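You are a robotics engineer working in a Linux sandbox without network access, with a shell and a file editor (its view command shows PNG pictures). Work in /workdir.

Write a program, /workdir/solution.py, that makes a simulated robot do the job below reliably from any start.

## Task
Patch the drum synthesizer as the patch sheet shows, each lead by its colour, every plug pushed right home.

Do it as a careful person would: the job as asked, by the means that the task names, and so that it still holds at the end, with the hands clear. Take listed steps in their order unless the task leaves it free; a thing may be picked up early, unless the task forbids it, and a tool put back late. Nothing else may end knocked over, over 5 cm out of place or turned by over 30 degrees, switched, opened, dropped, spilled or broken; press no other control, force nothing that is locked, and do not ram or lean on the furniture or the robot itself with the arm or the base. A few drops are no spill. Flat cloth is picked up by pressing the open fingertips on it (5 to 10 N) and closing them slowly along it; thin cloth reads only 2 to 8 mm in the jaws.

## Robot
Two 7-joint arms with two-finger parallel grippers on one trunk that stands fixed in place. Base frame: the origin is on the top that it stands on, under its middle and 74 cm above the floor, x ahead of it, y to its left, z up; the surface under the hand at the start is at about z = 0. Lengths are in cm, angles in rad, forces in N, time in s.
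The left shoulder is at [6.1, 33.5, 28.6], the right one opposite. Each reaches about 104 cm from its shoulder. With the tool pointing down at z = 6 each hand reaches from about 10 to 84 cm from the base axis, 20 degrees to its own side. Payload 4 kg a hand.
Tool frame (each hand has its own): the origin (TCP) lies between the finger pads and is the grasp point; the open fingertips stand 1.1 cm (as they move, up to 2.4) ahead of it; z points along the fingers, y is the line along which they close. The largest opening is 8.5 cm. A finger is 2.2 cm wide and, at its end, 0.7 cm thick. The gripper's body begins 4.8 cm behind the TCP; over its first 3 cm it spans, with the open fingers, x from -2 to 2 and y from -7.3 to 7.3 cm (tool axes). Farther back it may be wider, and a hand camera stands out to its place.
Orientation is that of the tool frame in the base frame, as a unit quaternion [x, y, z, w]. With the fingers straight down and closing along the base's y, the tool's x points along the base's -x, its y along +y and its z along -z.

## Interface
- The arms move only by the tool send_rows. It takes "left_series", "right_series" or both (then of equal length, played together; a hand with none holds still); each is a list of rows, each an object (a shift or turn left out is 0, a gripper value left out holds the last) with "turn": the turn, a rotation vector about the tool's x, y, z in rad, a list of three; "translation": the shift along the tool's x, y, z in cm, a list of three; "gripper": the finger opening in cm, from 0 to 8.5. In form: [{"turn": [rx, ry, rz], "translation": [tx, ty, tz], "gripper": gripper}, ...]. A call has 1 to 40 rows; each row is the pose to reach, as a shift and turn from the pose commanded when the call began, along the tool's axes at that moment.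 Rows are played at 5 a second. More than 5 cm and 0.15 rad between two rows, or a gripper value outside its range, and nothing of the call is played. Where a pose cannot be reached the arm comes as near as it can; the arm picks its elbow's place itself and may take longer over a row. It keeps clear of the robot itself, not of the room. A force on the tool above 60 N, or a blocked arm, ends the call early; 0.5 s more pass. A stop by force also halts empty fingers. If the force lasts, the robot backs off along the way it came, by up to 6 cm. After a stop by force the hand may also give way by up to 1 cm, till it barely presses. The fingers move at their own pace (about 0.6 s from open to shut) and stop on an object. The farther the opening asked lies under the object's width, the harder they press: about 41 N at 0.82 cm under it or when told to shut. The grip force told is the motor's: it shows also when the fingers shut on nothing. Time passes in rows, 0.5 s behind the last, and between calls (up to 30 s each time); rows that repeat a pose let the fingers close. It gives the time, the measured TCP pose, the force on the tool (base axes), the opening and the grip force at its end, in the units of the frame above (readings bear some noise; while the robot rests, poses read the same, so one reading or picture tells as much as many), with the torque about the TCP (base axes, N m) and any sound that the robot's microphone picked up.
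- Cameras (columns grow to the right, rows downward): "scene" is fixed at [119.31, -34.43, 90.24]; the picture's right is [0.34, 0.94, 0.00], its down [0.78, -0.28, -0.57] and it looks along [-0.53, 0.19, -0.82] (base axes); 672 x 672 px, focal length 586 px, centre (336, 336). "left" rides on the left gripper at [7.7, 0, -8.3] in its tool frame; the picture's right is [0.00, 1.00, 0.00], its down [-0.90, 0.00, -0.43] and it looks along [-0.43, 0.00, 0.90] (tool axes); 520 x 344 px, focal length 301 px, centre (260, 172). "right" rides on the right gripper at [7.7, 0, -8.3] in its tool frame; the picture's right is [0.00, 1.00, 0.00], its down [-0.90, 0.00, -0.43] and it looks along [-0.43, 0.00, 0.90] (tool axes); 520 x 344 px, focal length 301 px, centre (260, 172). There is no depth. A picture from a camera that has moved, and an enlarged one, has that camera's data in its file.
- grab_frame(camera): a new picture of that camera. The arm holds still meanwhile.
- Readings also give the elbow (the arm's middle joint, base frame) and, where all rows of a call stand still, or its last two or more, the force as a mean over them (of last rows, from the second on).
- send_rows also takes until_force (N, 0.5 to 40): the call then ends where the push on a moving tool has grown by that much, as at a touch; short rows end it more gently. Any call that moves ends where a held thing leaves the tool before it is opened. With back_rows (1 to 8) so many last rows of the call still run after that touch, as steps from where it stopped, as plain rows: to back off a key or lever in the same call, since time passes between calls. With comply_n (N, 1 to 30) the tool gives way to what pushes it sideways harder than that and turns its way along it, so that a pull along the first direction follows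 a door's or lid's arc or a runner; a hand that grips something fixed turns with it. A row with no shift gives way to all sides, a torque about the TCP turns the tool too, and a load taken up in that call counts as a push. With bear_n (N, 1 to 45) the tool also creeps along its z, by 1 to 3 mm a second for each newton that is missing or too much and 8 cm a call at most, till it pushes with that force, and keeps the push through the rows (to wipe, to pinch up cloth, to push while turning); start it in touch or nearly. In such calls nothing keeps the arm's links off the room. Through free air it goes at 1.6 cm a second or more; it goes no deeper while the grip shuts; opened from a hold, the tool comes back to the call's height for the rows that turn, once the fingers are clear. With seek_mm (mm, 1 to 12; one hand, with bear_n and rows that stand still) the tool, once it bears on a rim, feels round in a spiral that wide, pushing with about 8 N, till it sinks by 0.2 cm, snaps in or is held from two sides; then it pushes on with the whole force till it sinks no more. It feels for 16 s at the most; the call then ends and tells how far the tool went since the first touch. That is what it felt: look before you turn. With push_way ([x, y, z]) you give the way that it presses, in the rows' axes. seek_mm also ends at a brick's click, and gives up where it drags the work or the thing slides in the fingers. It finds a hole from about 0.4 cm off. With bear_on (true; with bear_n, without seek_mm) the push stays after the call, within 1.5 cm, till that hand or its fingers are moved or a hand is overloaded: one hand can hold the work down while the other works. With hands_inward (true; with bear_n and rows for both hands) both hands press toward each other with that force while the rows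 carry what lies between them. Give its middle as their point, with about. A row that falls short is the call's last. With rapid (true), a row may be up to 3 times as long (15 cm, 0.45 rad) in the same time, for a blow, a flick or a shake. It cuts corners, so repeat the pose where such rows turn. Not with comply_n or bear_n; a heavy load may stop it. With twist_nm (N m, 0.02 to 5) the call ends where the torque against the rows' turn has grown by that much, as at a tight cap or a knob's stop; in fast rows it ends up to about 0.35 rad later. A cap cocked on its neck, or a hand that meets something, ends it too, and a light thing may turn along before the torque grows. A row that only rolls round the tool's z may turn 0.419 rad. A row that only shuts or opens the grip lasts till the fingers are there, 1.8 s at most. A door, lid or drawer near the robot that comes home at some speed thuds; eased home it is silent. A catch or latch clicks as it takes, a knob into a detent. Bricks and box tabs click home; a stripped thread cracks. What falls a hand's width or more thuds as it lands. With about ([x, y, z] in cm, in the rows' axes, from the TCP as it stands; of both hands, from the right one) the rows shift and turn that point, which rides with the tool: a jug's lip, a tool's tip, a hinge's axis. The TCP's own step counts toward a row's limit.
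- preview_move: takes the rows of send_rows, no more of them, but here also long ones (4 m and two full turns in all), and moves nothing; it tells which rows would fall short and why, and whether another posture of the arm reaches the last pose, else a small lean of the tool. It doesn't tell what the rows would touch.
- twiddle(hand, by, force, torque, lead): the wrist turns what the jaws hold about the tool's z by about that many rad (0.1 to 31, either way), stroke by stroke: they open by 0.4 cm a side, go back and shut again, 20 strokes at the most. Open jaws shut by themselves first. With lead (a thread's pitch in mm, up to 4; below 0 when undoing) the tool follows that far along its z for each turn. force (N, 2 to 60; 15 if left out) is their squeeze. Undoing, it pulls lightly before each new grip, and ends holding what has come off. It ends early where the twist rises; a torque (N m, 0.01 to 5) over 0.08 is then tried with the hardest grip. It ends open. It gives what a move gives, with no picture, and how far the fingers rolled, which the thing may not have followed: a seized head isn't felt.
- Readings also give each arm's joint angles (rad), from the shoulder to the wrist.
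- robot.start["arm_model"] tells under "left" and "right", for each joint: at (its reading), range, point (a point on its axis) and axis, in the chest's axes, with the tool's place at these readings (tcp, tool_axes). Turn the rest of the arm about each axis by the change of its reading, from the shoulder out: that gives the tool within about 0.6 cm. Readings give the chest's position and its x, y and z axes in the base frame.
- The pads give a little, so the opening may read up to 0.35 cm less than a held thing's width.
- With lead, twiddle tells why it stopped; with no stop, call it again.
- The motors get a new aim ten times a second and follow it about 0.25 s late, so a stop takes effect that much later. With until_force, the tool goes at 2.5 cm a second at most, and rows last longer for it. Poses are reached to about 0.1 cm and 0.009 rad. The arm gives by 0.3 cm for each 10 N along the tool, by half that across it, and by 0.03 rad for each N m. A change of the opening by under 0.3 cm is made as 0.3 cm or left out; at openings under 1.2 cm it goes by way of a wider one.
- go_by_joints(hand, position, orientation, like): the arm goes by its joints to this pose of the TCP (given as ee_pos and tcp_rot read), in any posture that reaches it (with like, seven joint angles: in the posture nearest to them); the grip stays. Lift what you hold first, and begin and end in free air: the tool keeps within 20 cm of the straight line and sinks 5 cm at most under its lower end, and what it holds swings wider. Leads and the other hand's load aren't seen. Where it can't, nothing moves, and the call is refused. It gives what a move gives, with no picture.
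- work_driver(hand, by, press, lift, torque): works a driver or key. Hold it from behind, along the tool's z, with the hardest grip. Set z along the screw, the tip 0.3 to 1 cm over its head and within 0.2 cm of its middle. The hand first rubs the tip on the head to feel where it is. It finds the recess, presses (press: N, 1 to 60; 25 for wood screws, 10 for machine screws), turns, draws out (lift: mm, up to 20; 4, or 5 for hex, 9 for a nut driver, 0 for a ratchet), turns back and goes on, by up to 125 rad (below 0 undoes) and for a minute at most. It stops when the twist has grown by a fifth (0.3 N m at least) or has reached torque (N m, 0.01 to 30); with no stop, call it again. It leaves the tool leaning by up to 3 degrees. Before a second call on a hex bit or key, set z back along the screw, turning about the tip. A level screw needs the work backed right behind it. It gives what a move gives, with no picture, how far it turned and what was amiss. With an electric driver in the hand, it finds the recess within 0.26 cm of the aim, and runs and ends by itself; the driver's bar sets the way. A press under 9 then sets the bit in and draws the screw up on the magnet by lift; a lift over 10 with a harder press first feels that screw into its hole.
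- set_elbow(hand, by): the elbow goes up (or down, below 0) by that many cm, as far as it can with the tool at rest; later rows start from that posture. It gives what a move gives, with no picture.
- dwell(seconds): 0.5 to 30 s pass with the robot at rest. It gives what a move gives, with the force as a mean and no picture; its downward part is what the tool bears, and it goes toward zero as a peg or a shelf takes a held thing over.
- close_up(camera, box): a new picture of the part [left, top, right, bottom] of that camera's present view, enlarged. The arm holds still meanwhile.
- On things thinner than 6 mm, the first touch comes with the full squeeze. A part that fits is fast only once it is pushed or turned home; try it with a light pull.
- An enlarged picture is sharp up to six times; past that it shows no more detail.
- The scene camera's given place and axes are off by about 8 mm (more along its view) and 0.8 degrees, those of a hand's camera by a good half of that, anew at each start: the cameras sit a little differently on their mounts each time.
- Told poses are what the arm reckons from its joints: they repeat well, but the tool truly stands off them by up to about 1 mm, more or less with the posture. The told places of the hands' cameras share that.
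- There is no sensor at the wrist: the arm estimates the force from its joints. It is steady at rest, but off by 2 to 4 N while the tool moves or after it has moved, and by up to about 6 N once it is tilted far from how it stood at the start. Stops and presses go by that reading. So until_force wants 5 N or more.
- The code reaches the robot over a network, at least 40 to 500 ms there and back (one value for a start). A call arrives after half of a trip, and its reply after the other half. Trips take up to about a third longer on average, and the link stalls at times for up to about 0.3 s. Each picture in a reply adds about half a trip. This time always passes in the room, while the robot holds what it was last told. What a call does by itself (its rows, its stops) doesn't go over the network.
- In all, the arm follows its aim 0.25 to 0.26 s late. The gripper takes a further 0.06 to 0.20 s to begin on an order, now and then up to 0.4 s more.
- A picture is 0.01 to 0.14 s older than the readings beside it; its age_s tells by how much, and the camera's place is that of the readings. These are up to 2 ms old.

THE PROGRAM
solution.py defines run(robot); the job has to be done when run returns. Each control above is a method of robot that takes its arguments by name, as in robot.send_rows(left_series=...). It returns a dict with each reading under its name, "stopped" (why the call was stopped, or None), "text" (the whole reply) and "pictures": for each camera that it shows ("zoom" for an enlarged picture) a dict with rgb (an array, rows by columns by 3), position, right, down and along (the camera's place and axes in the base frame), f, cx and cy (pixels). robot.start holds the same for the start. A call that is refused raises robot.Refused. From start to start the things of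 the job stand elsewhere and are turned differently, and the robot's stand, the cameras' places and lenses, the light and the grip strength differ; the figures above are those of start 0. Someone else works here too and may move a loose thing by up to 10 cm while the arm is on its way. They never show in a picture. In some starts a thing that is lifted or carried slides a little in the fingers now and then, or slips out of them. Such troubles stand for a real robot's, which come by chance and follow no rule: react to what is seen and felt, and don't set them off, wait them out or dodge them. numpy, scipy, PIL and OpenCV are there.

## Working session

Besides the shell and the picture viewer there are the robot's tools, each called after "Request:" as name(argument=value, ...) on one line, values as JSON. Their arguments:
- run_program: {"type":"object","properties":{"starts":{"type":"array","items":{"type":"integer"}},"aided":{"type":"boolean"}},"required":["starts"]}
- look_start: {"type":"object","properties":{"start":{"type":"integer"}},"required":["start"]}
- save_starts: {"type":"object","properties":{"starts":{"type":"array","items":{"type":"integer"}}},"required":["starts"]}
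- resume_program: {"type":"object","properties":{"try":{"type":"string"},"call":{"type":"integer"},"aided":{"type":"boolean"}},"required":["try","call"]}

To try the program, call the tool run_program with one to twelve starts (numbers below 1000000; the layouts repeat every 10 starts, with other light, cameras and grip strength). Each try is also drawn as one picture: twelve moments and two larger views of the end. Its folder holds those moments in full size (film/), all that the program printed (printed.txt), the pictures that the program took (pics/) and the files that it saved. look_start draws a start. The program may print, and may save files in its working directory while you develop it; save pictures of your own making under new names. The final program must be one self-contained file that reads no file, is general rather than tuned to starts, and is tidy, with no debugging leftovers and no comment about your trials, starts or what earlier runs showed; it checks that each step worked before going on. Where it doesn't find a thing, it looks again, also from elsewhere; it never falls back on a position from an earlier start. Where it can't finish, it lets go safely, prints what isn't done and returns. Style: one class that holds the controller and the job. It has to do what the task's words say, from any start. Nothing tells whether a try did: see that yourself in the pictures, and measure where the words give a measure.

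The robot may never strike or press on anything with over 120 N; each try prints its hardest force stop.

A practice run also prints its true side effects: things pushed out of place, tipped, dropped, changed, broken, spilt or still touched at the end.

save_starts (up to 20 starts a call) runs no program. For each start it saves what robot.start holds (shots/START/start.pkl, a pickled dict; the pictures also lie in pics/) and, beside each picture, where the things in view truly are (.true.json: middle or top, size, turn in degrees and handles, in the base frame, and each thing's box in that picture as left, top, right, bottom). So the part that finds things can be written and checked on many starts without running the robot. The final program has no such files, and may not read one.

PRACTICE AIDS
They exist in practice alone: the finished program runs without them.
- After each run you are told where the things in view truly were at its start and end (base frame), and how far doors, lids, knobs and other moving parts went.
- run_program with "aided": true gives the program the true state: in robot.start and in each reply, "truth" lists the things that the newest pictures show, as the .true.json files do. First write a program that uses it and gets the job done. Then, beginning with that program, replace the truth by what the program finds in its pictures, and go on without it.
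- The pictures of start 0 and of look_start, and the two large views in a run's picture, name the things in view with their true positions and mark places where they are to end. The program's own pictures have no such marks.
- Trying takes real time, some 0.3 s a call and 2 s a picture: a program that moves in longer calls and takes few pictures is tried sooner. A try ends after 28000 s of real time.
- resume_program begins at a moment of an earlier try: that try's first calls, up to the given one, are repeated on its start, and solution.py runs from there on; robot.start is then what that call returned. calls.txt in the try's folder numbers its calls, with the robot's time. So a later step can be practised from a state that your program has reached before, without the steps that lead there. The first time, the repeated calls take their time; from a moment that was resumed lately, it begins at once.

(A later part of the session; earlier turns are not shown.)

View /tmp/m.png

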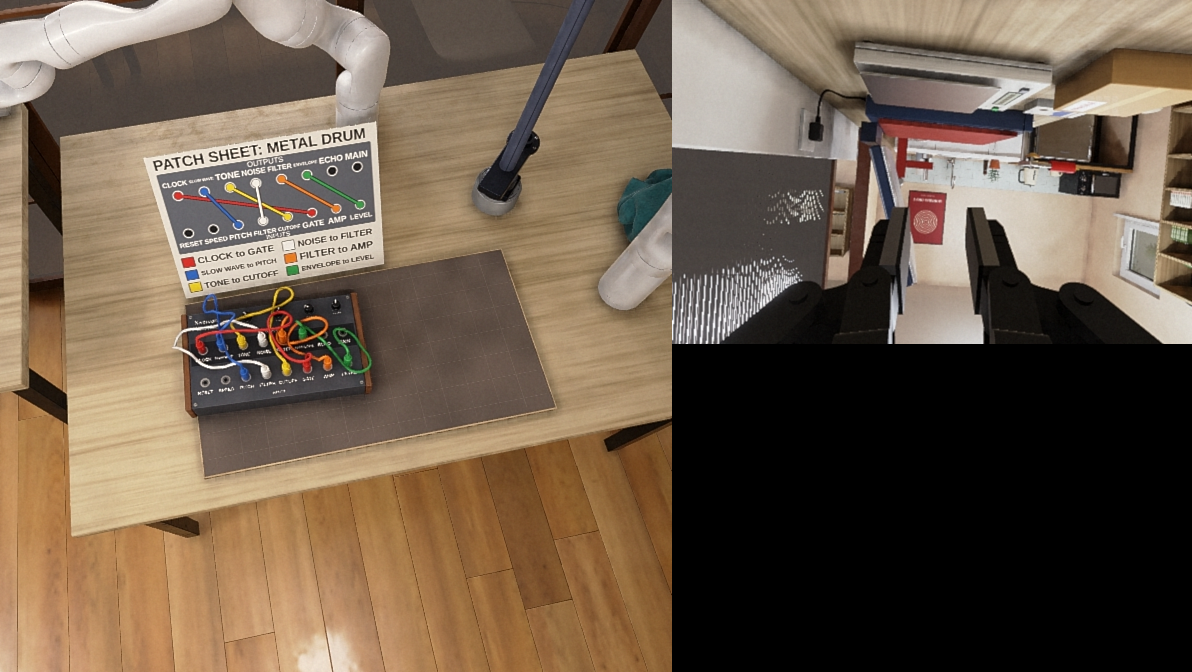

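```bash
cd /workdir && cmp solution.py old/solution_035.py && wc -l src/* solution.py && cat src/1_head.py src/2_init.py
```

```text
   204 src/1_head.py
    20 src/2_init.py
   298 src/3_move.py
   414 src/4_see.py
   726 src/5_job.py
  1662 solution.py
  3324 total
"""Patch the drum synthesizer as its patch sheet shows.

Each plug is picked up by its barrel, stood up in the fingers against the synthesizer's front
edge, measured there with the hand camera and pushed into its jack until it snaps home.
Lengths are in cm and angles in rad. A pose is a pair (position, axes as columns).
"""
from types import SimpleNamespace

import cv2
import numpy as np
from scipy.optimize import least_squares
from scipy.spatial.transform import Rotation

HANDS = ('left', 'right')
UP = np.array([0., 0., 1.])
DEG = np.pi / 180

# A plug, from its shoulder (where the pin leaves the barrel), and its cable.
PIN, BARREL, RELIEF, CABLE = 3.0, 3.4, 1.25, 45.
RADIUS, LYING, THIN = 0.7, 0.67, 0.22
# Points on one side of its outline: behind the shoulder, to the side, round the end; outward to the side, ahead.
REAR_OUTLINE = np.array([*((s, RADIUS, 0, 1, 0) for s in (0.3, 0.7, 1.2, 1.8, 2.4, 3.0)),
                         (3.85, 0.45, 0, 1, 0), (4.15, 0.4, 0, 1, 0), (4.45, 0.36, 0, 1, 0),
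                         (3.38, 0.57, -0.34, 0.3, -0.95), (3.36, 0.62, -0.26, 0.4, -0.9),
                         (4.65, 0.28, -0.19, 0.3, -0.95)])
BODY_OUTLINE = np.array([*REAR_OUTLINE, (0.02, 0.4, 0.5, 0.1, 1), (0.02, 0.46, 0.44, 0.1, 1),
                         (0.02, 0.52, 0.37, 0.2, 1)])
PLUG_OUTLINE = np.array([*BODY_OUTLINE, (-0.8, 0.32, 0, 1, 0), (-1.7, 0.32, 0, 1, 0), (-2.4, 0.32, 0, 1, 0),
                         (-2.95, 0.04, 0.18, 0, 1), (-2.95, 0.12, 0.14, 0.2, 1)])
BLOOM = 0.07  # blur makes a held plug look that much nearer
HUES = {'red': 2., 'orange': 25., 'yellow': 50., 'green': 132., 'blue': 220.}
COLOURS = (*HUES, 'white')

# The synthesizer, from the middle of its jacks: x along the rows, y to the back, z up.
JACKS = np.array([[3.83 * (k - 3.5), y, 0.] for y in (3.25, -3.25) for k in range(8)])
GAPS = np.arange(-0.8, 2.6, 0.05)  # heights of a plug's shoulder over the panel that are tried
FRONT, BACK, END, HEIGHT, MAT = -7.87, 11.2, 17.2, 5.6, 1.1
MAT_SIZE = np.array([68., 36.])
SYNTH_PARTS = (((-END, FRONT, -9), (END, BACK, 0)), ((-6, 7.3, 0), (14.5, 9.9, 2)),
               ((-END, FRONT - 0.4, -9), (1.4 - END, BACK, 0.4)), ((END - 1.4, FRONT - 0.4, -9), (END, BACK, 0.4)))
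CORNERS = np.array([(x, y, 0.4) for x in (-END, END) for y in (FRONT - 0.4, BACK)])

# The sheet, from the middle of its foot: x to the right, y up the paper.
SHEET_SIZE, SHEET_LEAN = np.array([42., 29.7]), 32 * DEG
MARKS = np.array([[4.84 * (k - 3.5), y] for y in (21.85, 14.15) for k in range(8)])

# The gripper, in the tool frame. Sections of the fingers: z, half width in x, thickness in y.
PAD, TIP = 1.1, 2.43
SECTIONS = ((TIP, PAD, 0.68), (1.75, PAD, 1.35), (0.7, PAD, 1.35), (-0.4, PAD, 1.35), (-1.5, 1.4, 1.45),
            (-2.1, 1.4, 2.85), (-3.6, 1.75, 3.9), (-5.1, 1.75, 4.9), (-6.6, 1.75, 5.95), (-8.4, 2., 5.95))
BALLS = np.array([[0, 0, -6.8, 2], [0, 0, -12.5, 4.3], [0, 0, -17, 4.8], [0, 0, -22, 4.8], [-3.7, 0, -10.3, 2.6],
                  [8.2, 0, -10, 2.2], [5.5, 2.2, -15.4, 3.2], [5.5, -2.2, -15.4, 3.2]])
HOOKS = np.array([[0, 0, TIP], [0, 6.6, -6.6], [0, -6.6, -6.6], [10, 0, -8.4]])
GRIP_AT, NECK, AJAR, EASY = 1.5, 3.75, 2.4, 2.6
ROUGH, CLOSE = np.array([0.15, 0.4, 0.2]), np.array([0.045, 0.2, 0.07])  # the play of a held plug
HOVER, SWEEPS = PIN + 2.5, (1.5, 2., 2.5)
DODGES = np.array([[0, 0.9, 0], [0, -0.7, 0], [0.8, 0, 0], [-0.8, 0, 0], [0, 0.4, 1.4], [0, 0.4, -1.4], [0, 0, 0]])
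SIGHT = np.array([-0.3, 0, 0.954])
REST = -0.12, 0, 1.35, 0, 1.95


def unit(v):
    v = np.asarray(v, float)
    return v / np.maximum(np.linalg.norm(v, axis=-1, keepdims=True), 1e-9)


def length(v):
    return np.sqrt(np.einsum('...i,...i', v, v))


def dot(a, b):
    return (a * b).sum(-1, keepdims=True)


def apply(R, v):
    return (R @ np.asarray(v, float)[..., None])[..., 0]


def turn(axis, angle):
    """Rotation matrices about unit axes."""
    K = np.cross(np.eye(3), np.asarray(axis, float)[..., None, :])
    angle = np.asarray(angle, float)[..., None, None]
    return np.eye(3) + np.sin(angle) * K + (1 - np.cos(angle)) * (K @ K)


def heading(yaw, pitch=0.):
    yaw, pitch = np.broadcast_arrays(yaw, pitch)
    return np.stack([np.cos(yaw) * np.cos(pitch), np.sin(yaw) * np.cos(pitch), np.sin(pitch)], -1)


def axes(z, x):
    """The frame with this z whose x is as near to the given one as can be."""
    z, x = np.broadcast_arrays(unit(z), x)
    x = unit(x - z * dot(x, z))
    return np.stack([x, np.cross(z, x), z], -1)


def tool(yaw, tilt):
    """Tool axes with x towards yaw and the fingers tilted that way from straight down."""
    return axes(heading(yaw, tilt - np.pi / 2), heading(yaw, tilt))


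def bearing(v):
    return np.arctan2(v[..., 1], v[..., 0])


def grid(*values):
    return [g.ravel() for g in np.meshgrid(*values, indexing='ij')]


def ramp(x, low, high):
    return np.clip((x - low) / (high - low), 0, 1)


def box_distance(points, low, high):
    out = np.maximum(np.asarray(low) - points, points - np.asarray(high))
    return length(np.maximum(out, 0)) + np.minimum(out.max(-1), 0)


def rod_distance(points, rods):
    """The distance to the nearest of some rods, each given by its two ends and its radius."""
    nearest = np.full(points.shape[:-1], np.inf)
    for a, b, radius in rods:
        along = np.clip((points - a) @ (b - a) / np.sum((b - a) ** 2), 0, 1)
        nearest = np.minimum(nearest, length(points - a - along[..., None] * (b - a)) - radius)
    return nearest


def project(view, points):
    d = (points - view.at) @ view.axes
    return view.centre + view.f * d[..., :2] / np.maximum(d[..., 2:], 0.1)


def rays(view, pixels):
    d = (np.asarray(pixels, float) - view.centre) / view.f
    return unit(d @ view.axes[:, :2].T + view.axes[:, 2])


def at_height(view, pixels, z):
    ray = rays(view, pixels)
    return view.at + ray * (z - view.at[2]) / np.minimum(ray[..., 2:], -0.05)


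def in_view(view, points, margin=0.):
    pixels = project(view, points)
    return np.all((pixels > margin) & (pixels < np.array(view.rgb.shape[1::-1]) - margin), -1)


def sample(image, pixels):
    flat = (pixels.reshape(len(pixels), -1, 2) - 0.5).astype(np.float32)
    values = cv2.remap(image, flat, None, cv2.INTER_LINEAR, borderMode=cv2.BORDER_REPLICATE)
    return values.reshape(pixels.shape[:-1] + image.shape[2:])


def flatten(view, image, middle, right, down, size, scale):
    """The image as it lies on a rectangle in space, at scale pixels a cm."""
    shape = np.round(np.asarray(size) * scale).astype(int)
    corner = middle - right * (shape[0] - 1) / 2 / scale - down * (shape[1] - 1) / 2 / scale
    lens = np.array([[view.f, 0, view.centre[0] - 0.5], [0, view.f, view.centre[1] - 0.5], [0, 0, 1]])
    warp = lens @ view.axes.T @ np.column_stack([right / scale, down / scale, corner - view.at])
    return cv2.warpPerspective(image, warp, tuple(shape), flags=cv2.INTER_LINEAR | cv2.WARP_INVERSE_MAP,
                               borderMode=cv2.BORDER_REPLICATE)


def blur(image, sigma):
    return cv2.GaussianBlur(image, (0, 0), max(sigma, 0.3))


def peak(image):
    """The highest value and its place (column, row), to a fraction of a pixel."""
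    row, col = np.unravel_index(image[1:-1, 1:-1].argmax(), np.subtract(image.shape, 2))
    near = image[row:row + 3, col:col + 3]
    shift = [np.clip((c - a) / max(4 * b - 2 * a - 2 * c, 1e-9), -0.5, 0.5) for a, b, c in (near[1], near[:, 1])]
    return near[1, 1], np.array([col, row]) + 1 + shift


def maximise(score, start, spread, rng, rounds=12, tries=300):
    """Cross-entropy search; score takes one candidate a row."""
    best, mean, cov = np.array(start, float), np.array(start, float), np.diag(np.square(spread))
    for _ in range(rounds):
        candidates = np.vstack([best, rng.multivariate_normal(mean, cov, tries)])
        values = score(candidates)
        elite = candidates[np.argsort(-values)[:tries // 10]]
        best, mean, cov = elite[0], elite.mean(0), 0.25 * cov + np.cov(elite.T)
    return best, values.max()


def make_plug(colour, shoulder, axis, score=0.):
    return SimpleNamespace(colour=colour, shoulder=shoulder, axis=axis, score=score)


def behind(plug, distance):
    """The point of a plug's axis that far behind its shoulder."""
    return plug.shoulder - distance * plug.axis


def reversed_plug(plug):
    return make_plug(plug.colour, behind(plug, BARREL), -plug.axis, plug.score)


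class Setback(Exception):
    """A step did not work out."""


class Patcher:
    """The controller of both arms, and the job."""

    def __init__(self, robot):
        self.robot, self.readings = robot, robot.start
        self.rng = np.random.default_rng(0)
        self.arms = {hand: self.read_arm(hand) for hand in HANDS}
        self.aim = {hand: self.pose(hand) for hand in HANDS}
        self.hand, self.held, self.anchor = HANDS[0], None, None
        self.mount_error = {camera: np.zeros(6) for camera in ('scene', *HANDS)}
        self.first_view = {camera: self.make_view(camera, raw) for camera, raw in robot.start['pictures'].items()}
        self.mount = {}
        for hand in HANDS:
            (p, R), (at, turned) = self.pose(hand), self.first_view[hand].told
            self.mount[hand] = R.T @ (at - p), R.T @ turned
        self.synth = self.mat = self.sheet = self.portrait = None
        self.patch, self.seated, self.pressed, self.proud = {}, set(), set(), set()
        self.snapped = self.tugged = False
        self.loose = {colour: [] for colour in COLOURS}
        self.setbacks = dict.fromkeys(COLOURS, 0)
```

```bash
cd /workdir && cat src/3_move.py
```

```text
    # ------------------------------------------------------------------ controller

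    def pose(self, hand=None):
        hand = hand or self.hand
        return (np.array(self.readings[hand + '_ee_pos'], float),
                Rotation.from_quat(self.readings[hand + '_tcp_rot']).as_matrix())

    def angles(self, hand=None):
        return np.array(self.readings[(hand or self.hand) + '_joint angles'], float)

    def force(self):
        return np.array(self.readings[self.hand + '_wrist_force'], float)

    def opening(self):
        return self.readings[self.hand + '_gripper_width']

    def command(self, control, aim, **arguments):
        """Make a call that moves the working hand; tell whether it was stopped."""
        self.readings = control(**arguments)
        stopped = bool(self.readings['stopped'])
        self.aim[self.hand] = self.pose() if stopped or 'bear_n' in arguments else aim
        heard = str(self.readings.get('heard'))
        self.snapped |= 'snap' in heard
        self.tugged |= 'pop' in heard
        if self.held and self.opening() < 0.1 and not self.snapped:
            self.held = None
            raise Setback('the plug slipped out of the fingers')
        return stopped

    def rows(self, poses, opening=None, **options):
        p, R = self.aim[self.hand]
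        grip = {} if opening is None else {'gripper': float(opening)}
        series = [{'translation': ((at - p) @ R).tolist(),
                   'turn': Rotation.from_matrix(R.T @ turned).as_rotvec().tolist(), **grip} for at, turned in poses]
        return self.command(self.robot.send_rows, poses[-1], **{self.hand + '_series': series}, **options)

    def grip(self, opening):
        self.rows([self.aim[self.hand]], opening)

    def slide(self, p, R=None, step=2.5, **options):
        """Go straight to a pose; tell whether something stopped the hand."""
        start, turned = self.aim[self.hand]
        spin = np.zeros(3) if R is None else Rotation.from_matrix(turned.T @ R).as_rotvec()
        count = int(max(length(p - start) / step, length(spin) / 0.1)) + 1
        poses = [(start + t * (p - start), turned @ turn(unit(spin), t * length(spin)))
                 for t in np.arange(1, count + 1) / count]
        return any(self.rows(poses[k:k + 40], **options) for k in range(0, count, 40))

    def move(self, p, R=None, **options):
        """Go straight to a pose through free air."""
        if self.slide(p, R, **options):
            raise Setback('the hand met something')
        if length(self.pose()[0] - p) > 1:
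            self.leap(self.angles(), self.pose())
            raise Setback('the arm fell short')

    def rise(self, by, **options):
        self.move(self.aim[self.hand][0] + by * UP, **options)

    def leap(self, q, pose=None, halvings=2):
        """Go by the joints; tell whether something stopped the arm."""
        p, R = pose or self.forward(q)[:2]
        try:
            return self.command(self.robot.go_by_joints, (p, R), hand=self.hand, position=p.tolist(),
                                orientation=Rotation.from_matrix(R).as_quat().tolist(), like=q.tolist())
        except self.robot.Refused:
            if not halvings:
                raise Setback('the arm has no way there') from None
            return self.leap((self.angles() + q) / 2, None, halvings - 1) or self.leap(q, pose, halvings - 1)

    def jump(self, q, pose=None):
        """Go by the joints in pieces: short ones among the cables, turning back if one of them pulls."""
        p, R, _ = self.forward(np.linspace(self.angles(), q, 12))
        among = bool(self.seated) and self.headroom(p, R).min() < -4
        sweep = length(np.diff(p[:, None] + HOOKS @ R.swapaxes(1, 2), axis=0)).sum(0).max()
        count = int(max(abs(q - self.angles())[:6].max() / 1.1, among * sweep / 14)) + 1
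        nodes = np.linspace(self.angles(), q, count + 1)
        for k in range(1, count + 1):
            stopped = self.leap(nodes[k], pose if k == count else None)
            if stopped or ((among or self.held) and length(self.force()) > 12):
                self.leap(nodes[k - 1])
                raise Setback('the arm met something')

    def climb(self, least=0.):
        """Rise out of the cables; if one hangs on the hand, tip the hand till it slides off."""
        start, turned = self.aim[self.hand]
        for spin in DODGES:
            by = max(-self.headroom(*self.aim[self.hand]) if self.seated else 0, least)
            if by < 1.5 or not self.slide(self.aim[self.hand][0] + by * UP, until_force=8):
                return
            R = turned @ turn(unit(spin), length(spin))
            low = np.array([*start[:2], max(self.pose()[0][2] - 5, start[2])])
            self.slide(low, turned, until_force=12)
            self.slide(low + 14 * (R - turned)[:, 2] * [1, 1, 0], R, until_force=12)
        raise Setback('a cable holds the hand')

    # ------------------------------------------------------------------ kinematics

    def read_arm(self, hand):
        """The joints and the tool of an arm with all its angles at zero."""
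        model, chest = self.robot.start['arm_model'][hand], np.array(self.robot.start['chest position'])
        R, t, points, ways = np.eye(3), np.zeros(3), [], []
        for axis, point, angle in zip(unit(model['axis']), np.array(model['point']), model['at']):
            points.append(R @ point + t + chest)
            ways.append(R @ axis)
            back = turn(axis, -angle)
            R, t = R @ back, t + R @ (point - back @ point)
        tcp, turned = R @ model['tcp'] + t + chest, R @ np.transpose(model['tool_axes'])
        return SimpleNamespace(points=points, ways=ways, tcp=tcp, axes=axes(turned[:, 2], turned[:, 0]),
                               range=np.transpose(model['range']), shoulder=np.array([*points[0][:2], points[1][2]]),
                               links=np.diff([points[1][2], points[3][2], points[5][2], tcp[2]]))

    def forward(self, q, hand=None):
        """The tool's position and axes at these joint angles, and the places of the joints."""
        arm = self.arms[hand or self.hand]
        R, t, joints = np.eye(3), np.zeros(q.shape[:-1] + (3,)), []
        for point, way, angle in zip(arm.points, arm.ways, np.moveaxis(q, -1, 0)):
            joints.append(R @ point + t)
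            R = R @ turn(way, angle)
            t = joints[-1] - R @ point
        return R @ arm.tcp + t, R @ arm.axes, np.stack(joints, -2)

    def inverse(self, p, R, swing, flip):
        """Joint angles for a pose with the elbow swung from upright, as if the links had no offsets."""
        def euler(M, sign):
            return np.stack([np.arctan2(sign * M[..., 1, 2], sign * M[..., 0, 2]),
                             sign * np.arccos(np.clip(M[..., 2, 2], -1, 1)),
                             np.arctan2(sign * M[..., 2, 1], -sign * M[..., 2, 0])], -1)

        arm = self.arms[self.hand]
        upper, fore, hand = arm.links
        reach = p - hand * R[..., 2] - arm.shoulder
        far, way = np.clip(length(reach), upper - fore + 0.01, upper + fore - 0.01), unit(reach)
        bend = np.arccos((far ** 2 - upper ** 2 - fore ** 2) / (2 * upper * fore))
        rise = np.arccos((far ** 2 + upper ** 2 - fore ** 2) / (2 * far * upper))[..., None]
        side = unit(np.cross(UP, way))
        out = np.cos(swing)[..., None] * np.cross(way, side) + np.sin(swing)[..., None] * side
        frame = axes(np.cos(rise) * way + np.sin(rise) * out, way)
        one, other = euler(frame, 1), euler(frame, -1)
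        shoulder = np.where(abs(one).sum(-1, keepdims=True) < abs(other).sum(-1, keepdims=True), one, other)
        wrist = euler((frame @ turn([0, 1, 0], bend)).swapaxes(-1, -2) @ R @ arm.axes.T, flip)
        bend = np.broadcast_to(bend[..., None], wrist.shape)[..., :1]
        return np.concatenate([shoulder, bend, wrist], -1) * np.sign(np.sum(arm.ways, 1))

    # ------------------------------------------------------------------ room and ways

    def links(self, hand):
        """An arm as it stands now, as rods."""
        p, _, joints = self.forward(self.angles(hand), hand)
        corners = joints[1] * [1, 1, 0], joints[1], joints[3], joints[5], p
        return [(a, b, 6) for a, b in zip(corners, corners[1:])]

    def room(self, points):
        """How far points are from the synthesizer, the seated plugs, the sheet and the rest of the robot."""
        at = self.from_synth(points)
        rods = [(a, b, radius + 2) for a, b, radius in self.links(self.other_hand())[1:]]
        rods += [(0 * UP, 100 * UP, 6), *((arm.shoulder * [1, 1, 0], arm.shoulder, 6) for arm in self.arms.values())]
        gap = np.min([rod_distance(points, rods), self.sheet_distance(points), box_distance(at, *SYNTH_PARTS[0])], 0)
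        near = box_distance(at, *SYNTH_PARTS[0]) < 9
        plugs = [(JACKS[jack], JACKS[jack] + BARREL * UP, RADIUS) for jack in self.seated]
        plugs += [(JACKS[jack], JACKS[jack] + (BARREL + RELIEF) * UP, 0.35) for jack in self.seated]
        gap[near] = np.min([gap[near], rod_distance(at[near], plugs),
                            *(box_distance(at[near], *part) for part in SYNTH_PARTS[1:])], 0)
        return gap

    def headroom(self, p, R):
        """How far the gripper is over the highest that the cables of the seated plugs may stand."""
        points = self.from_synth(p[..., None, :] + HOOKS @ R.swapaxes(-1, -2))
        top = np.full(points.shape[:-1], 3.)
        for colour, jacks in self.patch.items():
            seated = list(self.seated.intersection(jacks))
            if seated and not (self.held and self.held.colour == colour):
                off = length(points[..., :2] - JACKS[seated, :2].mean(0))
                top = np.maximum(top, 11 + 7 * len(seated) - 0.04 * off ** 2)
        return (points[..., 2] - top).min(-1) - (3 if self.held else 0)

    def other_hand(self):
        return HANDS[self.hand == HANDS[0]]

    @staticmethod
    def hull(p, R, opening):
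        """Balls that outline the gripper at these poses: their middles and their radii."""
        points = np.array([(x * wide, side * thick, z) for z, wide, thick in SECTIONS
                           for side in (-1, 1) for x in (-1, 0, 1)])
        spread = np.sign(points[:, 1]) * np.interp(points[:, 2], (-8.4, -2), (0.1, 0.5))
        points = points + np.asarray(opening)[..., None, None] * spread[:, None] * [0, 1, 0]
        points = np.concatenate([points, np.broadcast_to(BALLS[:, :3], points.shape[:-2] + (len(BALLS), 3))], -2)
        return p[..., None, :] + points @ R.swapaxes(-1, -2), np.r_[np.zeros(len(spread)), BALLS[:, 3]]

    def hand_room(self, p, R, opening, skip=0):
        """The room round the gripper, but for the first points of its hull; no corner may poke in between them."""
        points, radii = self.hull(p, R, opening)
        spikes = self.on_synth(np.vstack([CORNERS, JACKS[list(self.seated)] + (BARREL + RELIEF) * UP]))
        x, y, z = np.moveaxis((spikes - p[:, None]) @ R, -1, 0)
        along, wide, thick = np.array(SECTIONS[::-1]).T
        spread = np.interp(z, (-8.4, -2), (0.1, 0.5)) * np.reshape(opening, (-1, 1))
        poke = np.max([abs(x) - np.interp(z, along, wide), abs(y) - np.interp(z, along, thick) - spread, z - TIP], 0)
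        return np.minimum((self.room(points[:, skip:]) - radii[skip:]).min(1), poke.min(1) - 0.2)

    def arm_room(self, joints):
        """The room round the links. They also stay well over the table and in front of the shoulders."""
        t = np.array([0, 0.25, 0.5, 0.75, 1])[:, None]
        elbow, wrist = joints[..., 3:4, :], joints[..., 5:6, :]
        points = np.concatenate([elbow + t * (wrist - elbow), elbow + 0.35 * (joints[..., 1:2, :] - elbow)], -2)
        back = max(self.from_synth(arm.shoulder)[1] for arm in self.arms.values()) + 15
        return np.min([self.room(points), points[..., 2] - 5, back - self.from_synth(points)[..., 1],
                       points[..., 0] + 18], 0).min(-1) - 5

    def postures(self, p, R):
        """For each chain of poses, the cost of the best posture to follow it in, and its first joint angles."""
        swing, flip = grid(np.arange(-90, 91, 15) * DEG, (1, -1))
        p, R, aim, (low, high) = p[:, None], R[:, None], p[:, None], self.arms[self.hand].range
        for _ in range(3):
            q = self.inverse(aim, R, swing[:, None], flip[:, None])
            reached, _, joints = self.forward(q)
            aim = aim + p - reached
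        margin, gap = np.minimum(q - low, high - q).min((2, 3)), self.arm_room(joints).min(2)
        good = (length(reached - p).max(2) < 0.4) & (margin > 0.08) & (gap > 1) & (q[..., 3].min(2) > 0.3)
        good &= abs(np.diff(q, axis=2)).max((2, 3), initial=0) < 1.3
        way = abs(q[:, :, 0] - self.angles())
        cost = (0.4 * swing ** 2 + 1.5 * ramp(margin, 0.4, 0.08) ** 2 + ramp(gap, 5, 1) + 0.3 * (flip < 0)
                + 0.15 * way.max(-1) + 0.05 * way.sum(-1))
        cost = np.where(good, cost, np.inf)
        return cost.min(1), q[np.arange(len(q)), cost.argmin(1), 0]

    def choose(self, cost, R, *places):
        """The cheapest of many ways to lead the tool, with axes R, through places; None if none can be done."""
        chains, order, best = np.stack(places, 1), np.argsort(cost), None
        order = order[np.isfinite(cost[order])]
        for k in range(0, len(order), 40):
            batch = order[k:k + 40]
            if best and best.cost < cost[batch[0]] + 0.3:
                break
            extra, q = self.postures(chains[batch], R[batch, None])
            i = (cost[batch] + extra).argmin()
            if cost[batch[i]] + extra[i] < (best.cost if best else np.inf):
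                best = SimpleNamespace(cost=cost[batch[i]] + extra[i], index=batch[i], q=q[i], R=R[batch[i]],
                                       places=chains[batch[i]])
        return best

    def route(self, goal):
        """Postures that lead to the goal clear of everything; a held lead is not strained or led off the table."""
        def margins(q):
            p, R, joints = self.forward(q)
            points, radii = self.hull(p, R, self.opening())
            if self.held:
                points[..., 1, :] = p + R @ behind(self.held, -PIN)
            points, radii = points[..., few, :], radii[few]
            hard = np.minimum(self.room(points), points[..., 2] - MAT) - radii
            slack = 65 - p[..., 2]
            if self.held:
                slack = 26 - p[..., 2] if self.anchor is None else CABLE - 10 - length(p - self.anchor)
                slack = np.minimum(slack, 2 * (self.inland(p) - 4))
            return np.stack([np.minimum(hard.min(-1), self.arm_room(joints)), self.headroom(p, R), slack], -1)

        def shortfall(vias):
            nodes = np.clip(vias.reshape(len(vias), -1, 7), low + 0.1, high - 0.1)
            nodes = np.concatenate([np.tile(start, (len(nodes), 1, 1)), nodes, np.tile(goal, (len(nodes), 1, 1))], 1)
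            legs = np.diff(nodes, axis=1)
            path = nodes[:, :-1, None] + np.linspace(0, 1, 15)[1:, None] * legs[:, :, None]
            return np.maximum(wanted - margins(path), 0).max((1, 2)), abs(legs).max(2).sum(1), nodes[0, 1:]

        def score(vias):
            short, way, _ = shortfall(vias)
            return -short @ [2, 0.3, 0.5] - way

        start, (low, high) = self.angles(), self.arms[self.hand].range
        few = np.r_[0, 1, 2, 3, 5, 30, 32, 33, 35, 48, 50, 51, 53, -len(BALLS):0]
        wanted = np.minimum([4, 0, 0], margins(np.array([start, goal])).min(0) - 0.3)
        short, _, nodes = shortfall(np.zeros((1, 0)))
        for count in (1, 2):
            if np.all(short[0] < [1, 2, 3]):
                break
            vias = np.linspace(start, goal, count + 2)[1:-1].ravel()
            spread = np.tile(0.3 + 0.2 * abs(goal - start), count)
            short, _, nodes = shortfall(maximise(score, vias, spread, self.rng, 6 * count, 100)[0][None])
        if short[0, 0] > np.clip(wanted[0], 0.3, 2.5) or short[0, 2] > 10:
            raise Setback('there is no clear way')
        return nodes

    def travel(self, plan):
        """Go to the first pose of a plan."""
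        if not plan:
            raise Setback('it is out of reach')
        if not self.held:
            self.climb()
        nodes = self.route(plan.q) if self.sheet else [plan.q]
        for node in nodes[:-1]:
            self.jump(node)
        self.jump(plan.q, (plan.places[0], plan.R))

    def rest(self, swing=0.):
        """Fold the working arm up, out of the way and out of the scene camera's view."""
        q = np.array([swing, *REST, np.copysign(np.pi / 2, self.angles()[6])])
        if abs(q - self.angles()).max() > 0.2:
            p, R, _ = self.forward(q)
            self.travel(SimpleNamespace(q=q, R=R, places=[p]))
```

```bash
cd /workdir && sed -n 1,380p src/5_job.py
```

```text
    # ------------------------------------------------------------------ looking about

    def viewpoint(self, target, like, distance=22., across=None, way=-2.5 * UP):
        """Plan to see a target much this way and with the tool much like this; from two sides of a line if given."""
        yaw, tilt, roll, far = grid(bearing(like[:, 0]) + np.arange(0, 360, 20) * DEG, np.arange(-30, 91, 15) * DEG,
                                    np.array([-25, 0, 25]) * DEG, distance + np.arange(0, 25, 6))
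        R = turn(heading(yaw), roll) @ tool(yaw, tilt)
        sight = R @ SIGHT
        p = target - far[:, None] * sight - R @ self.mount[self.hand][0]
        cost = 0.7 * (3 - (like * R).sum((1, 2))) + length(way) - sight @ way + 0.06 * (far - distance)
        places = [p]
        if across is not None:
            aside = unit(np.cross(sight, across))
            aside *= np.where(dot(aside, p - self.pose()[0]) > 0, 0.2, -0.2) * far[:, None]
            places = [p - aside, p + aside]
        for place in places:
            cost[self.headroom(place, R) < -1] = np.inf
            left = np.flatnonzero(np.isfinite(cost))
            cost[left[self.hand_room(place[left], R[left], AJAR) < 3]] = np.inf
        return self.choose(cost, R, *places)

    def facing(self, yaw, tilt):
        """Tool axes turned by yaw from the way that the synthesizer faces."""
        return tool(self.yaw(self.synth) - np.pi / 2 + yaw, tilt)

    def survey(self):
        """Find the synthesizer, its mat and the sheet, and read which jacks each lead joins."""
        for swing in (0, 0.6, -0.6):
            for self.hand in HANDS[::-1]:
                self.rest(swing)
            whole = self.picture('scene')
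            close, rings = self.spot_synth(whole)
            if len(rings) < 5:
                continue
            self.adjust([(close, rings)])
            self.hand = min(HANDS, key=lambda hand: length(self.arms[hand].shoulder - self.synth[0]))
            if not (self.read_sheet(whole) and self.calibrate(whole, [(close, rings)])):
                continue
            if all(len(jacks) == 2 for jacks in self.patch.values()):
                self.find_mat(whole)
                self.portray(close)
                return
        raise Setback('the synthesizer or its sheet was not found')

    def spot_synth(self, whole):
        """Find the panel in the scene camera's view; give an enlarged picture of it and the rings that this shows."""
        middles, yaws = [60, 0, MAT + HEIGHT] + np.outer((-4, 0, 4), UP), np.arange(0, 360, 4) * DEG
        _, (middle, R) = self.find_synth(whole, middles, yaws, (170, 170), 2)
        middles = middle + np.outer(np.arange(-6, 7, 2), unit(middle - whole.at))
        close, yaws = self.picture('scene', middle, 50), bearing(R[:, 0]) + np.arange(-4, 4.1, 0.5) * DEG
        likeness, self.synth = self.find_synth(close, middles, yaws, (46, 22), 5)
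        self.centre_on_rings([close])
        return close, self.find_rings(close) if likeness > 0.5 else {}

    def read_sheet(self, whole):
        """Note the jacks that the sheet marks in each colour, with the camera as now known; tell whether any are."""
        marks = self.find_sheet(self.mounted(whole, self.mount_error['scene'])) or ()
        self.patch = {colour: [k for k, mark in enumerate(marks) if mark == colour]
                      for colour in COLOURS if colour in marks}
        return bool(self.patch)

    def calibrate(self, whole, sightings):
        """See the jacks from several sides, to learn just where they are and how the cameras sit."""
        for yaw, tilt in ((0, 15), (-60, 45), (60, 45), (90, 0), (-90, 0), (0, 50), (180, 30)):
            distance, window = (27., (38, 22)) if sightings[1:] else (33., (52, 36))
            plan = self.viewpoint(self.synth[0], self.facing(yaw * DEG, tilt * DEG), distance)
            if not plan:
                continue
            self.travel(plan)
            scatter = self.sight(sightings, self.picture(self.hand), window)
            shown = [sum(jack in rings for _, rings in sightings) for jack in range(len(JACKS))]
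            if self.read_sheet(whole) and scatter < 0.08 and len(sightings) >= 5 and min(shown) >= 2:
                return True
        return False

    def sight(self, sightings, view, window):
        """Add a hand's view to the sightings, which begin with the scene camera's, and fit all; give the scatter."""
        known, yaws = self.synth, self.yaw(self.synth) + np.arange(-3, 3.1, 0.5) * DEG
        likeness, found = self.find_synth(view, [known[0]], yaws, window, 5)
        self.synth = found if likeness > 0.35 else known
        rings = self.find_rings(view)
        if len(rings) < 5:
            self.synth = known
            return np.inf
        sightings.append((view, rings))
        self.adjust(sightings)
        views = [seen for seen, _ in sightings[1:]]
        self.centre_on_rings(views)
        sightings[1:] = [(seen, self.find_rings(seen)) for seen in views]
        return self.adjust(sightings)

    def colour_of(self, jack):
        return next(colour for colour, jacks in self.patch.items() if jack in jacks)

    def free_jacks(self, colour):
        return [jack for jack in self.patch[colour] if jack not in self.seated]

    def spot(self, view, colour):
        """Note where a lead's loose plugs are, or last were if they are hidden; tell whether it lies free."""
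        count, found, closer = len(self.free_jacks(colour)), [], []
        for guess in self.spot_plugs(view, colour)[:count + 2]:
            if len(found) < count and not any(in_view(close, guess.shoulder, 100) for close in closer):
                closer.append(self.picture('scene', behind(guess, 10), 42))
                found += self.apart([plug for plug in self.spot_plugs(closer[-1], colour) if plug.score > 0.72], found)
        self.loose[colour] = (found + self.apart(self.loose[colour], found))[:count]
        return len(found) > 1 and self.lies_free(closer[-1], found[:2])

    @staticmethod
    def apart(plugs, others):
        return [plug for plug in plugs if all(length(behind(plug, 1.6) - behind(other, 1.6)) > 1.4 for other in others)]

    def to_synth(self, points):
        return box_distance(self.from_synth(points), *SYNTH_PARTS[0])

    def guesses(self, colour):
        """Where loose plugs of a colour seem to be; looks ever further.

        The plug nearer to the synthesizer comes first if it can be taken, as its mate gets dragged that way.
        """
        def trouble(plug):
            plan = self.grasp(plug)
            return 2 * max((plan.cost if plan else 9) - 2, 0) + 0.3 * self.to_synth(plug.shoulder)

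        yield from sorted(self.loose[colour], key=trouble)
        self.rest()
        self.track()
        view = self.picture('scene')
        self.spot(view, colour)
        yield from self.loose[colour]
        for x, y in ((24, 0), (-26, 0), (0, -10), (0, 8), (-30, 22), (42, -5)):
            target = self.on_synth([x, y, -3])
            plan = self.viewpoint(target, self.facing(0, 15 * DEG), 36.)
            if plan:
                self.travel(plan)
                plugs = self.spot_plugs(self.picture(self.hand, target, 40), colour)
                yield from [plug for plug in plugs[:2] if plug.score > (0.75 if colour == 'white' else 0.6)]
        yield from self.spot_plugs(view, colour)[:3]

    def examine(self, guess):
        """Look closely at a plug from two sides; at its cable too, if its barrel seems hard to take."""
        plan = self.grasp(guess)
        target = behind(guess, 1 if plan and plan.cost < EASY else 5)
        outward = tool(bearing(target - self.arms[self.hand].shoulder), 30 * DEG)
        plan = self.viewpoint(target, plan.R if plan else outward, across=guess.axis)
        if not plan:
            return None
        self.travel(plan)
        views = [self.picture(self.hand, target, 24)]
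        self.move(plan.places[1], opening=AJAR)
        views.append(self.picture(self.hand, target, 24))
        for pair in (views, views[::-1]):
            plugs = [max((self.fit_plug(pair, way) for way in (plug, reversed_plug(plug))), key=lambda way: way.score)
                     for plug in self.spot_plugs(pair[0], guess.colour)[:3]]
            plugs = [plug for plug in plugs if plug.score > (0.77 if self.setbacks[guess.colour] < 3 else 0.7)]
            if plugs:
                plug = max(plugs, key=lambda plug: plug.score - 0.1 * min(length(plug.shoulder - guess.shoulder), 5))
                plug.cable = self.follow(views, plug)
                return plug
        return None

    # ------------------------------------------------------------------ picking up

    def neighbours(self, plug):
        """The other loose plugs, as rods."""
        others = [other for colour, plugs in self.loose.items()
                  for other in (self.apart(plugs, [plug]) if colour == plug.colour else plugs)]
        return [(behind(other, -PIN), behind(other, BARREL), RADIUS) for other in others]

    def approach(self, plug, cost, p, R, opening, floor, spare):
        """Choose among grasps; one whose fingers have to stay more than spare higher to clear the floor is no good."""
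        points, radii = self.hull(p, R, opening)
        lift = np.maximum(floor - 0.02 - (points[..., 2] - radii).min(1), 0)
        p, points, left = p + lift[:, None] * UP, points + lift[:, None, None] * UP, np.flatnonzero(lift < spare)
        cost = np.where(lift < spare, cost + (lift / 0.3) ** 2, np.inf)
        cost += self.setbacks[plug.colour] * self.rng.random(len(p))
        gap = self.hand_room(p[left], R[left], opening[left])
        crowd = rod_distance(points[left, :12], self.neighbours(plug)).min(1)
        cost[left] += np.where(gap < 0.25, np.inf, 0.6 * ramp(gap, 1, 0.25) + 3 * ramp(crowd, 0.3, -0.3))
        plan = self.choose(cost, R, p + np.maximum(-self.headroom(p, R), 6)[:, None] * UP, p, p + 11 * UP)
        if plan:
            plan.opening, plan.lift = opening[plan.index], lift[plan.index]
        return plan

    def grasp(self, plug):
        """Plan to take a plug by its barrel, with the fingers tilted towards its tip."""
        tilt, skew, roll = grid(np.array([0, 12, 18, 24, 30, 37, 44, 51, 57]) * DEG, np.arange(-30, 31, 7.5) * DEG,
                                np.array([-60, -35, -16, -8, 0, 8, 16, 35, 60]) * DEG)
        yaw, pitch = bearing(plug.axis) + skew, np.arcsin(plug.axis[2])
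        R = turn(heading(yaw, pitch), roll) @ tool(yaw, tilt + pitch)
        pinch = np.array([-PAD, 0, TIP]) + np.minimum(LYING / np.maximum(np.sin(tilt), 0.1), 1.7)[:, None] * [1, 0, 0]
        pinch[tilt == 0] = PAD, 0, TIP - LYING
        depth = (pinch[:, 0] + PAD) * np.sin(tilt) + (TIP - pinch[:, 2]) * np.cos(tilt)
        half = np.where(tilt > 0, 0.6, PAD)[:, None]
        p = behind(plug, GRIP_AT + half - 0.7 * skew[:, None] ** 2) + half * heading(yaw, pitch) - apply(R, pinch)
        cost = (0.3 * ((tilt - 31 * DEG) / (15 * DEG)) ** 2 + (skew / (30 * DEG)) ** 2 + (roll / (25 * DEG)) ** 2
                + ((LYING - depth) / 0.3) ** 2)
        floor = min(self.support(behind(plug, 1.6)), behind(plug, 1.6)[2] - 0.4)
        plan = self.approach(plug, cost, p, R, AJAR + 2.6 * abs(np.tan(skew)), floor, depth - 0.2)
        if plan:
            i = plan.index
            axis = np.array([np.cos(tilt[i]), 0, np.sin(tilt[i])])
            plan.held = make_plug(plug.colour, pinch[i] - plan.lift * plan.R[2] * [1, 0, 1] + GRIP_AT * axis, axis)
        return plan

    def nip(self, plug):
        """Plan to take a plug by its cable, which the fingers may meet much more askew."""
        k, back, skew, tilt = grid([k for k in (3, 4, 6, 8, 11) if k < len(plug.cable) - 1], (0, 1),
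                                   np.arange(-70, 71, 10) * DEG, np.array([8, 20, 30, 40, 50, 60]) * DEG)
        if not len(k):
            return None
        at, way = plug.cable[k], plug.cable[k - 1] - plug.cable[k + 1]
        R = tool(bearing(way) + skew + np.pi * back, tilt)
        floor = np.minimum(self.support(at), at[:, 2] - THIN)
        depth = np.minimum(at[:, 2] - floor, 0.9)
        pinch = np.array([-PAD, 0, TIP]) + (depth / (np.sin(tilt) + np.cos(tilt)))[:, None] * [1, 0, -1]
        askew = np.arcsin(abs(dot(unit(way), R[:, :, 1])[:, 0]))
        cost = 0.15 * k + 0.02 * k ** 2 + 3 * back + (askew / (45 * DEG)) ** 3 + ((tilt - 30 * DEG) / (40 * DEG)) ** 2
        plan = self.approach(plug, cost, at - apply(R, pinch), R, AJAR + 1.4 * np.tan(askew), floor, 0.1)
        if plan:
            i = plan.index
            axis = np.array([np.cos(tilt[i]), 0, np.sin(tilt[i])]) * (1 - 2 * back[i])
            plan.held = make_plug(plug.colour, pinch[i] + (k[i] + BARREL + RELIEF) * axis, axis)
        return plan

    def shove(self, plug):
        """Plan to wipe a plug away from the end of the synthesizer that it lies by, with the shut fingers."""
        middle = behind(plug, BARREL / 2)
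        x, _, z = self.from_synth(middle)
        if abs(x) < END - 1 or z > -2 or self.to_synth(middle) > 4.5:
            return None
        out = np.sign(x) * self.synth[1][:, 0]
        yaw, tilt, roll, inset = grid(bearing(out) + np.arange(0, 360, 30) * DEG, np.arange(-30, 31, 15) * DEG,
                                      np.arange(-45, 46, 15) * DEG, (0.6, 1.2, 1.7, 2.2))
        R = turn(heading(yaw), roll) @ tool(yaw, tilt)
        p = middle - inset[:, None] * out - TIP * R[:, :, 2]
        cost = 6.5 - inset + R[:, 2, 2] + 1.5 * ramp(rod_distance(middle + 4 * out, self.neighbours(plug)), 4, 1)
        cost[self.hand_room(p, R, 0.) < 0.25] = np.inf
        plan = self.choose(cost, R, p + np.maximum(-self.headroom(p, R), 6)[:, None] * UP, p, p + 5 * out)
        if plan:
            plan.held = None
        return plan

    def way_to_take(self, plug):
        """Plan to take a plug by its barrel if that is easy, else to get at it in the least troublesome way."""
        plan, setbacks = self.grasp(plug), self.setbacks[plug.colour]
        if plan and plan.cost < EASY - setbacks % 2:
            return plan
        plans = [plan for plan in (plan, self.nip(plug), self.shove(plug)) if plan]
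        return min(plans, key=lambda plan: plan.cost + 2 * setbacks * self.rng.random(), default=None)

    def find_loose(self, colour):
        """A loose plug of the colour, and a plan to get at it."""
        found = []
        for guess in self.guesses(colour):
            if self.apart([guess], found):
                plug = self.examine(guess)
                self.loose[colour] = self.apart(self.loose[colour], [guess, plug or guess]) + [plug] * bool(plug)
                plan = plug and self.way_to_take(plug)
                if plan:
                    return plug, plan
                found += self.apart([plug] * bool(plug), found)
            if len(found) == len(self.free_jacks(colour)):
                raise Setback('its plug lies where it cannot be taken')
        raise Setback('no plug was found within reach')

    def pick(self, colour):
        """Take a plug by its barrel; one that lies badly is first brought to lie better."""
        for _ in range(4):
            plug, plan = self.find_loose(colour)
            self.travel(plan)
            self.move(plan.places[1] + 6 * UP, until_force=10)
            if not plan.held:
                self.wipe(plug, plan)
            elif self.grip_place(plan.held) > BARREL:
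                self.take(plug, plan, self.close_on_cable, 0.45)
                self.lay_down()
            else:
                return self.take(plug, plan, self.close_on_barrel, 0.15)
        raise Setback('its plug lies where it cannot be taken')

    def wipe(self, plug, plan):
        """From over a plug, feel down beside it with the shut fingers and draw them outward along the top."""
        _, start, end = plan.places
        self.grip(0)
        self.move(start + 2.5 * UP, until_force=12)
        self.slide(start - 1.2 * UP, step=0.4, until_force=6)
        start, R = self.aim[self.hand]
        self.rows([(start + t * (end - start) * [1, 1, 0], R) for t in np.linspace(0, 1, 40) ** 1.3],
                  bear_n=5, push_way=(-R[2]).tolist())
        self.loose[plug.colour] = [*self.apart(self.loose[plug.colour], [plug]),
                                   make_plug(plug.colour, plug.shoulder + 0.5 * (end - start) * [1, 1, 0], plug.axis)]
        self.climb(6)

    def take(self, plug, plan, close, deeper):
        """From over a plug, feel down to what it lies on, close the fingers and lift it."""
        _, low, high = plan.places
        self.grip(plan.opening)
        view = self.picture(self.hand)
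        likeness, = self.plug_score(view, plug.colour, plug.shoulder[None], plug.axis[None], (0.2, 0.3))
        if likeness < 0.3 and self.grip_place(plan.held) < BARREL:
            raise Setback('the plug has moved')
        self.move(low + 2.5 * UP, until_force=12)
        if self.slide(low - deeper * UP, step=0.4, until_force=7) and self.pose()[0][2] > low[2] + 0.5:
            raise Setback('something is under the fingers')
        self.held = close(plan)
        self.loose[plug.colour] = self.apart(self.loose[plug.colour], [plug])
        self.move(high, until_force=12)

    def close_on_cable(self, plan):
        self.grip(0)
        if not 0.1 < self.opening() < 0.55:
            self.grip(plan.opening)
            raise Setback('the fingers did not close on the cable')
        return plan.held

    def close_on_barrel(self, plan):
        """Shut the fingers, which turns the plug in line with them; take it anew till it is held at the right place."""
        for chances in (2, 1, 0):
            self.grip(0)
            if not 0.25 < self.opening() < 1.6:
                break
            held = self.fit_held(plan.held, ROUGH + [0, 0.5 * (plan.opening - AJAR) + (not self.on_barrel()), 0])
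            error = (held.shoulder - plan.held.shoulder) @ plan.held.axis
            if self.on_barrel() and (-0.75 < error < 0.5 or not chances):
                return held
            self.grip(AJAR + 0.3)
            target = self.aim[self.hand][0] + error * plan.R @ plan.held.axis
            self.slide(target + 0.25 * UP, step=0.5, until_force=10)
            self.slide(target, step=0.5, until_force=7)
        self.grip(plan.opening)
        raise Setback('the fingers did not close on the barrel')

    def on_barrel(self):
        return 1.1 < self.opening() < 1.6

    def look_in_hand(self, play=ROUGH):
        """Measure the held plug, and make sure that it is held well enough to be plugged in."""
        self.held = self.fit_held(self.held, play)
        if not (self.on_barrel() and self.slant(self.held) > -0.1 and 0.4 < self.grip_place(self.held) < 2.5):
            raise Setback('the plug has to be taken anew')

    # ------------------------------------------------------------------ laying down

    def landings(self):
        """Places beside the synthesizer and directions for the held plug, each with the trouble of taking it there."""
        x, y, yaw = grid((-54, -50, -46, -42, 12, 17, 22), (-10, -4, 2, 8), np.arange(0, 360, 24) * DEG)
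        place = self.mat[0] + np.column_stack([x, y, 0 * x]) @ self.mat[1].T
        place[:, 2] = self.support(place)
        retake = np.full(len(place), 7.)
        for tilt in (30 * DEG, 48 * DEG):
            R = tool(yaw, tilt)
            p = place + UP - TIP * R[:, :, 2]
            gap, chains = self.hand_room(p, R, AJAR), np.stack([p + 11 * UP, p + 2 * heading(yaw)], 1)
            awkward, _ = self.postures(chains, R[:, None])
            retake = np.minimum(retake, awkward + 1.5 * ramp(gap, 4, 0.5) + 7 * (gap < 0.5))
        leads = [(tip, tip + 4 * (rear - tip), radius) for tip, rear, radius in self.neighbours(self.held)]
        cost = (2 * retake + 0.12 * length(place - self.pose()[0]) + 2 * ramp(rod_distance(place, leads), 5, 1)
                + 3 * ramp(length(place - self.arms[self.hand].shoulder), 88, 100)
                + self.setbacks[self.held.colour] * self.rng.random(len(place)))
        if self.anchor is not None:
            lead = place - self.anchor
            cost += 1 - np.cos(yaw - bearing(lead)) + 2 * ramp(length(lead), CABLE - 18, CABLE - 8)
            cost[length(lead) > CABLE - 8] = np.inf
        return place, yaw, cost

    def lay_down(self):
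        """Put the held plug down where it can be taken well; one that dangles is drawn along till it lies."""
        place, yaw, cost = self.landings()
        slant, reach = self.slant(self.held), self.grip_place(self.held)
        k, droop = grid(np.arange(len(cost)), (0, 0.3, 0.6, -0.5, -1) if reach > BARREL + RELIEF else (0, 0.3, 0.6))
        R = tool(yaw[k] + np.pi * (slant < 0), np.clip(np.copysign(np.pi / 2 - droop, slant) - slant, -0.5, 0.95))
        p = place[k] - (reach - GRIP_AT) * heading(yaw[k]) - TIP * R[:, :, 2]
        points, radii = self.hull(p, R, AJAR)
        p[:, 2] += np.maximum(place[k, 2], self.support(p)) + 0.3 - (points[..., 2] - radii).min(1)
        spin = 3 - (self.pose()[1] * R).sum((1, 2))
        cost = np.where(self.hand_room(p, R, AJAR) < 1, np.inf, cost[k] + abs(droop) + 0.3 * spin)
        plan = self.choose(cost, R, p + max(14, reach + PIN + 2) * UP + (reach + 1) * heading(yaw[k]), p)
        self.travel(plan)
        self.slide(plan.places[1], until_force=7)
        colour, place, axis = self.held.colour, place[k[plan.index]], heading(yaw[k[plan.index]])
```

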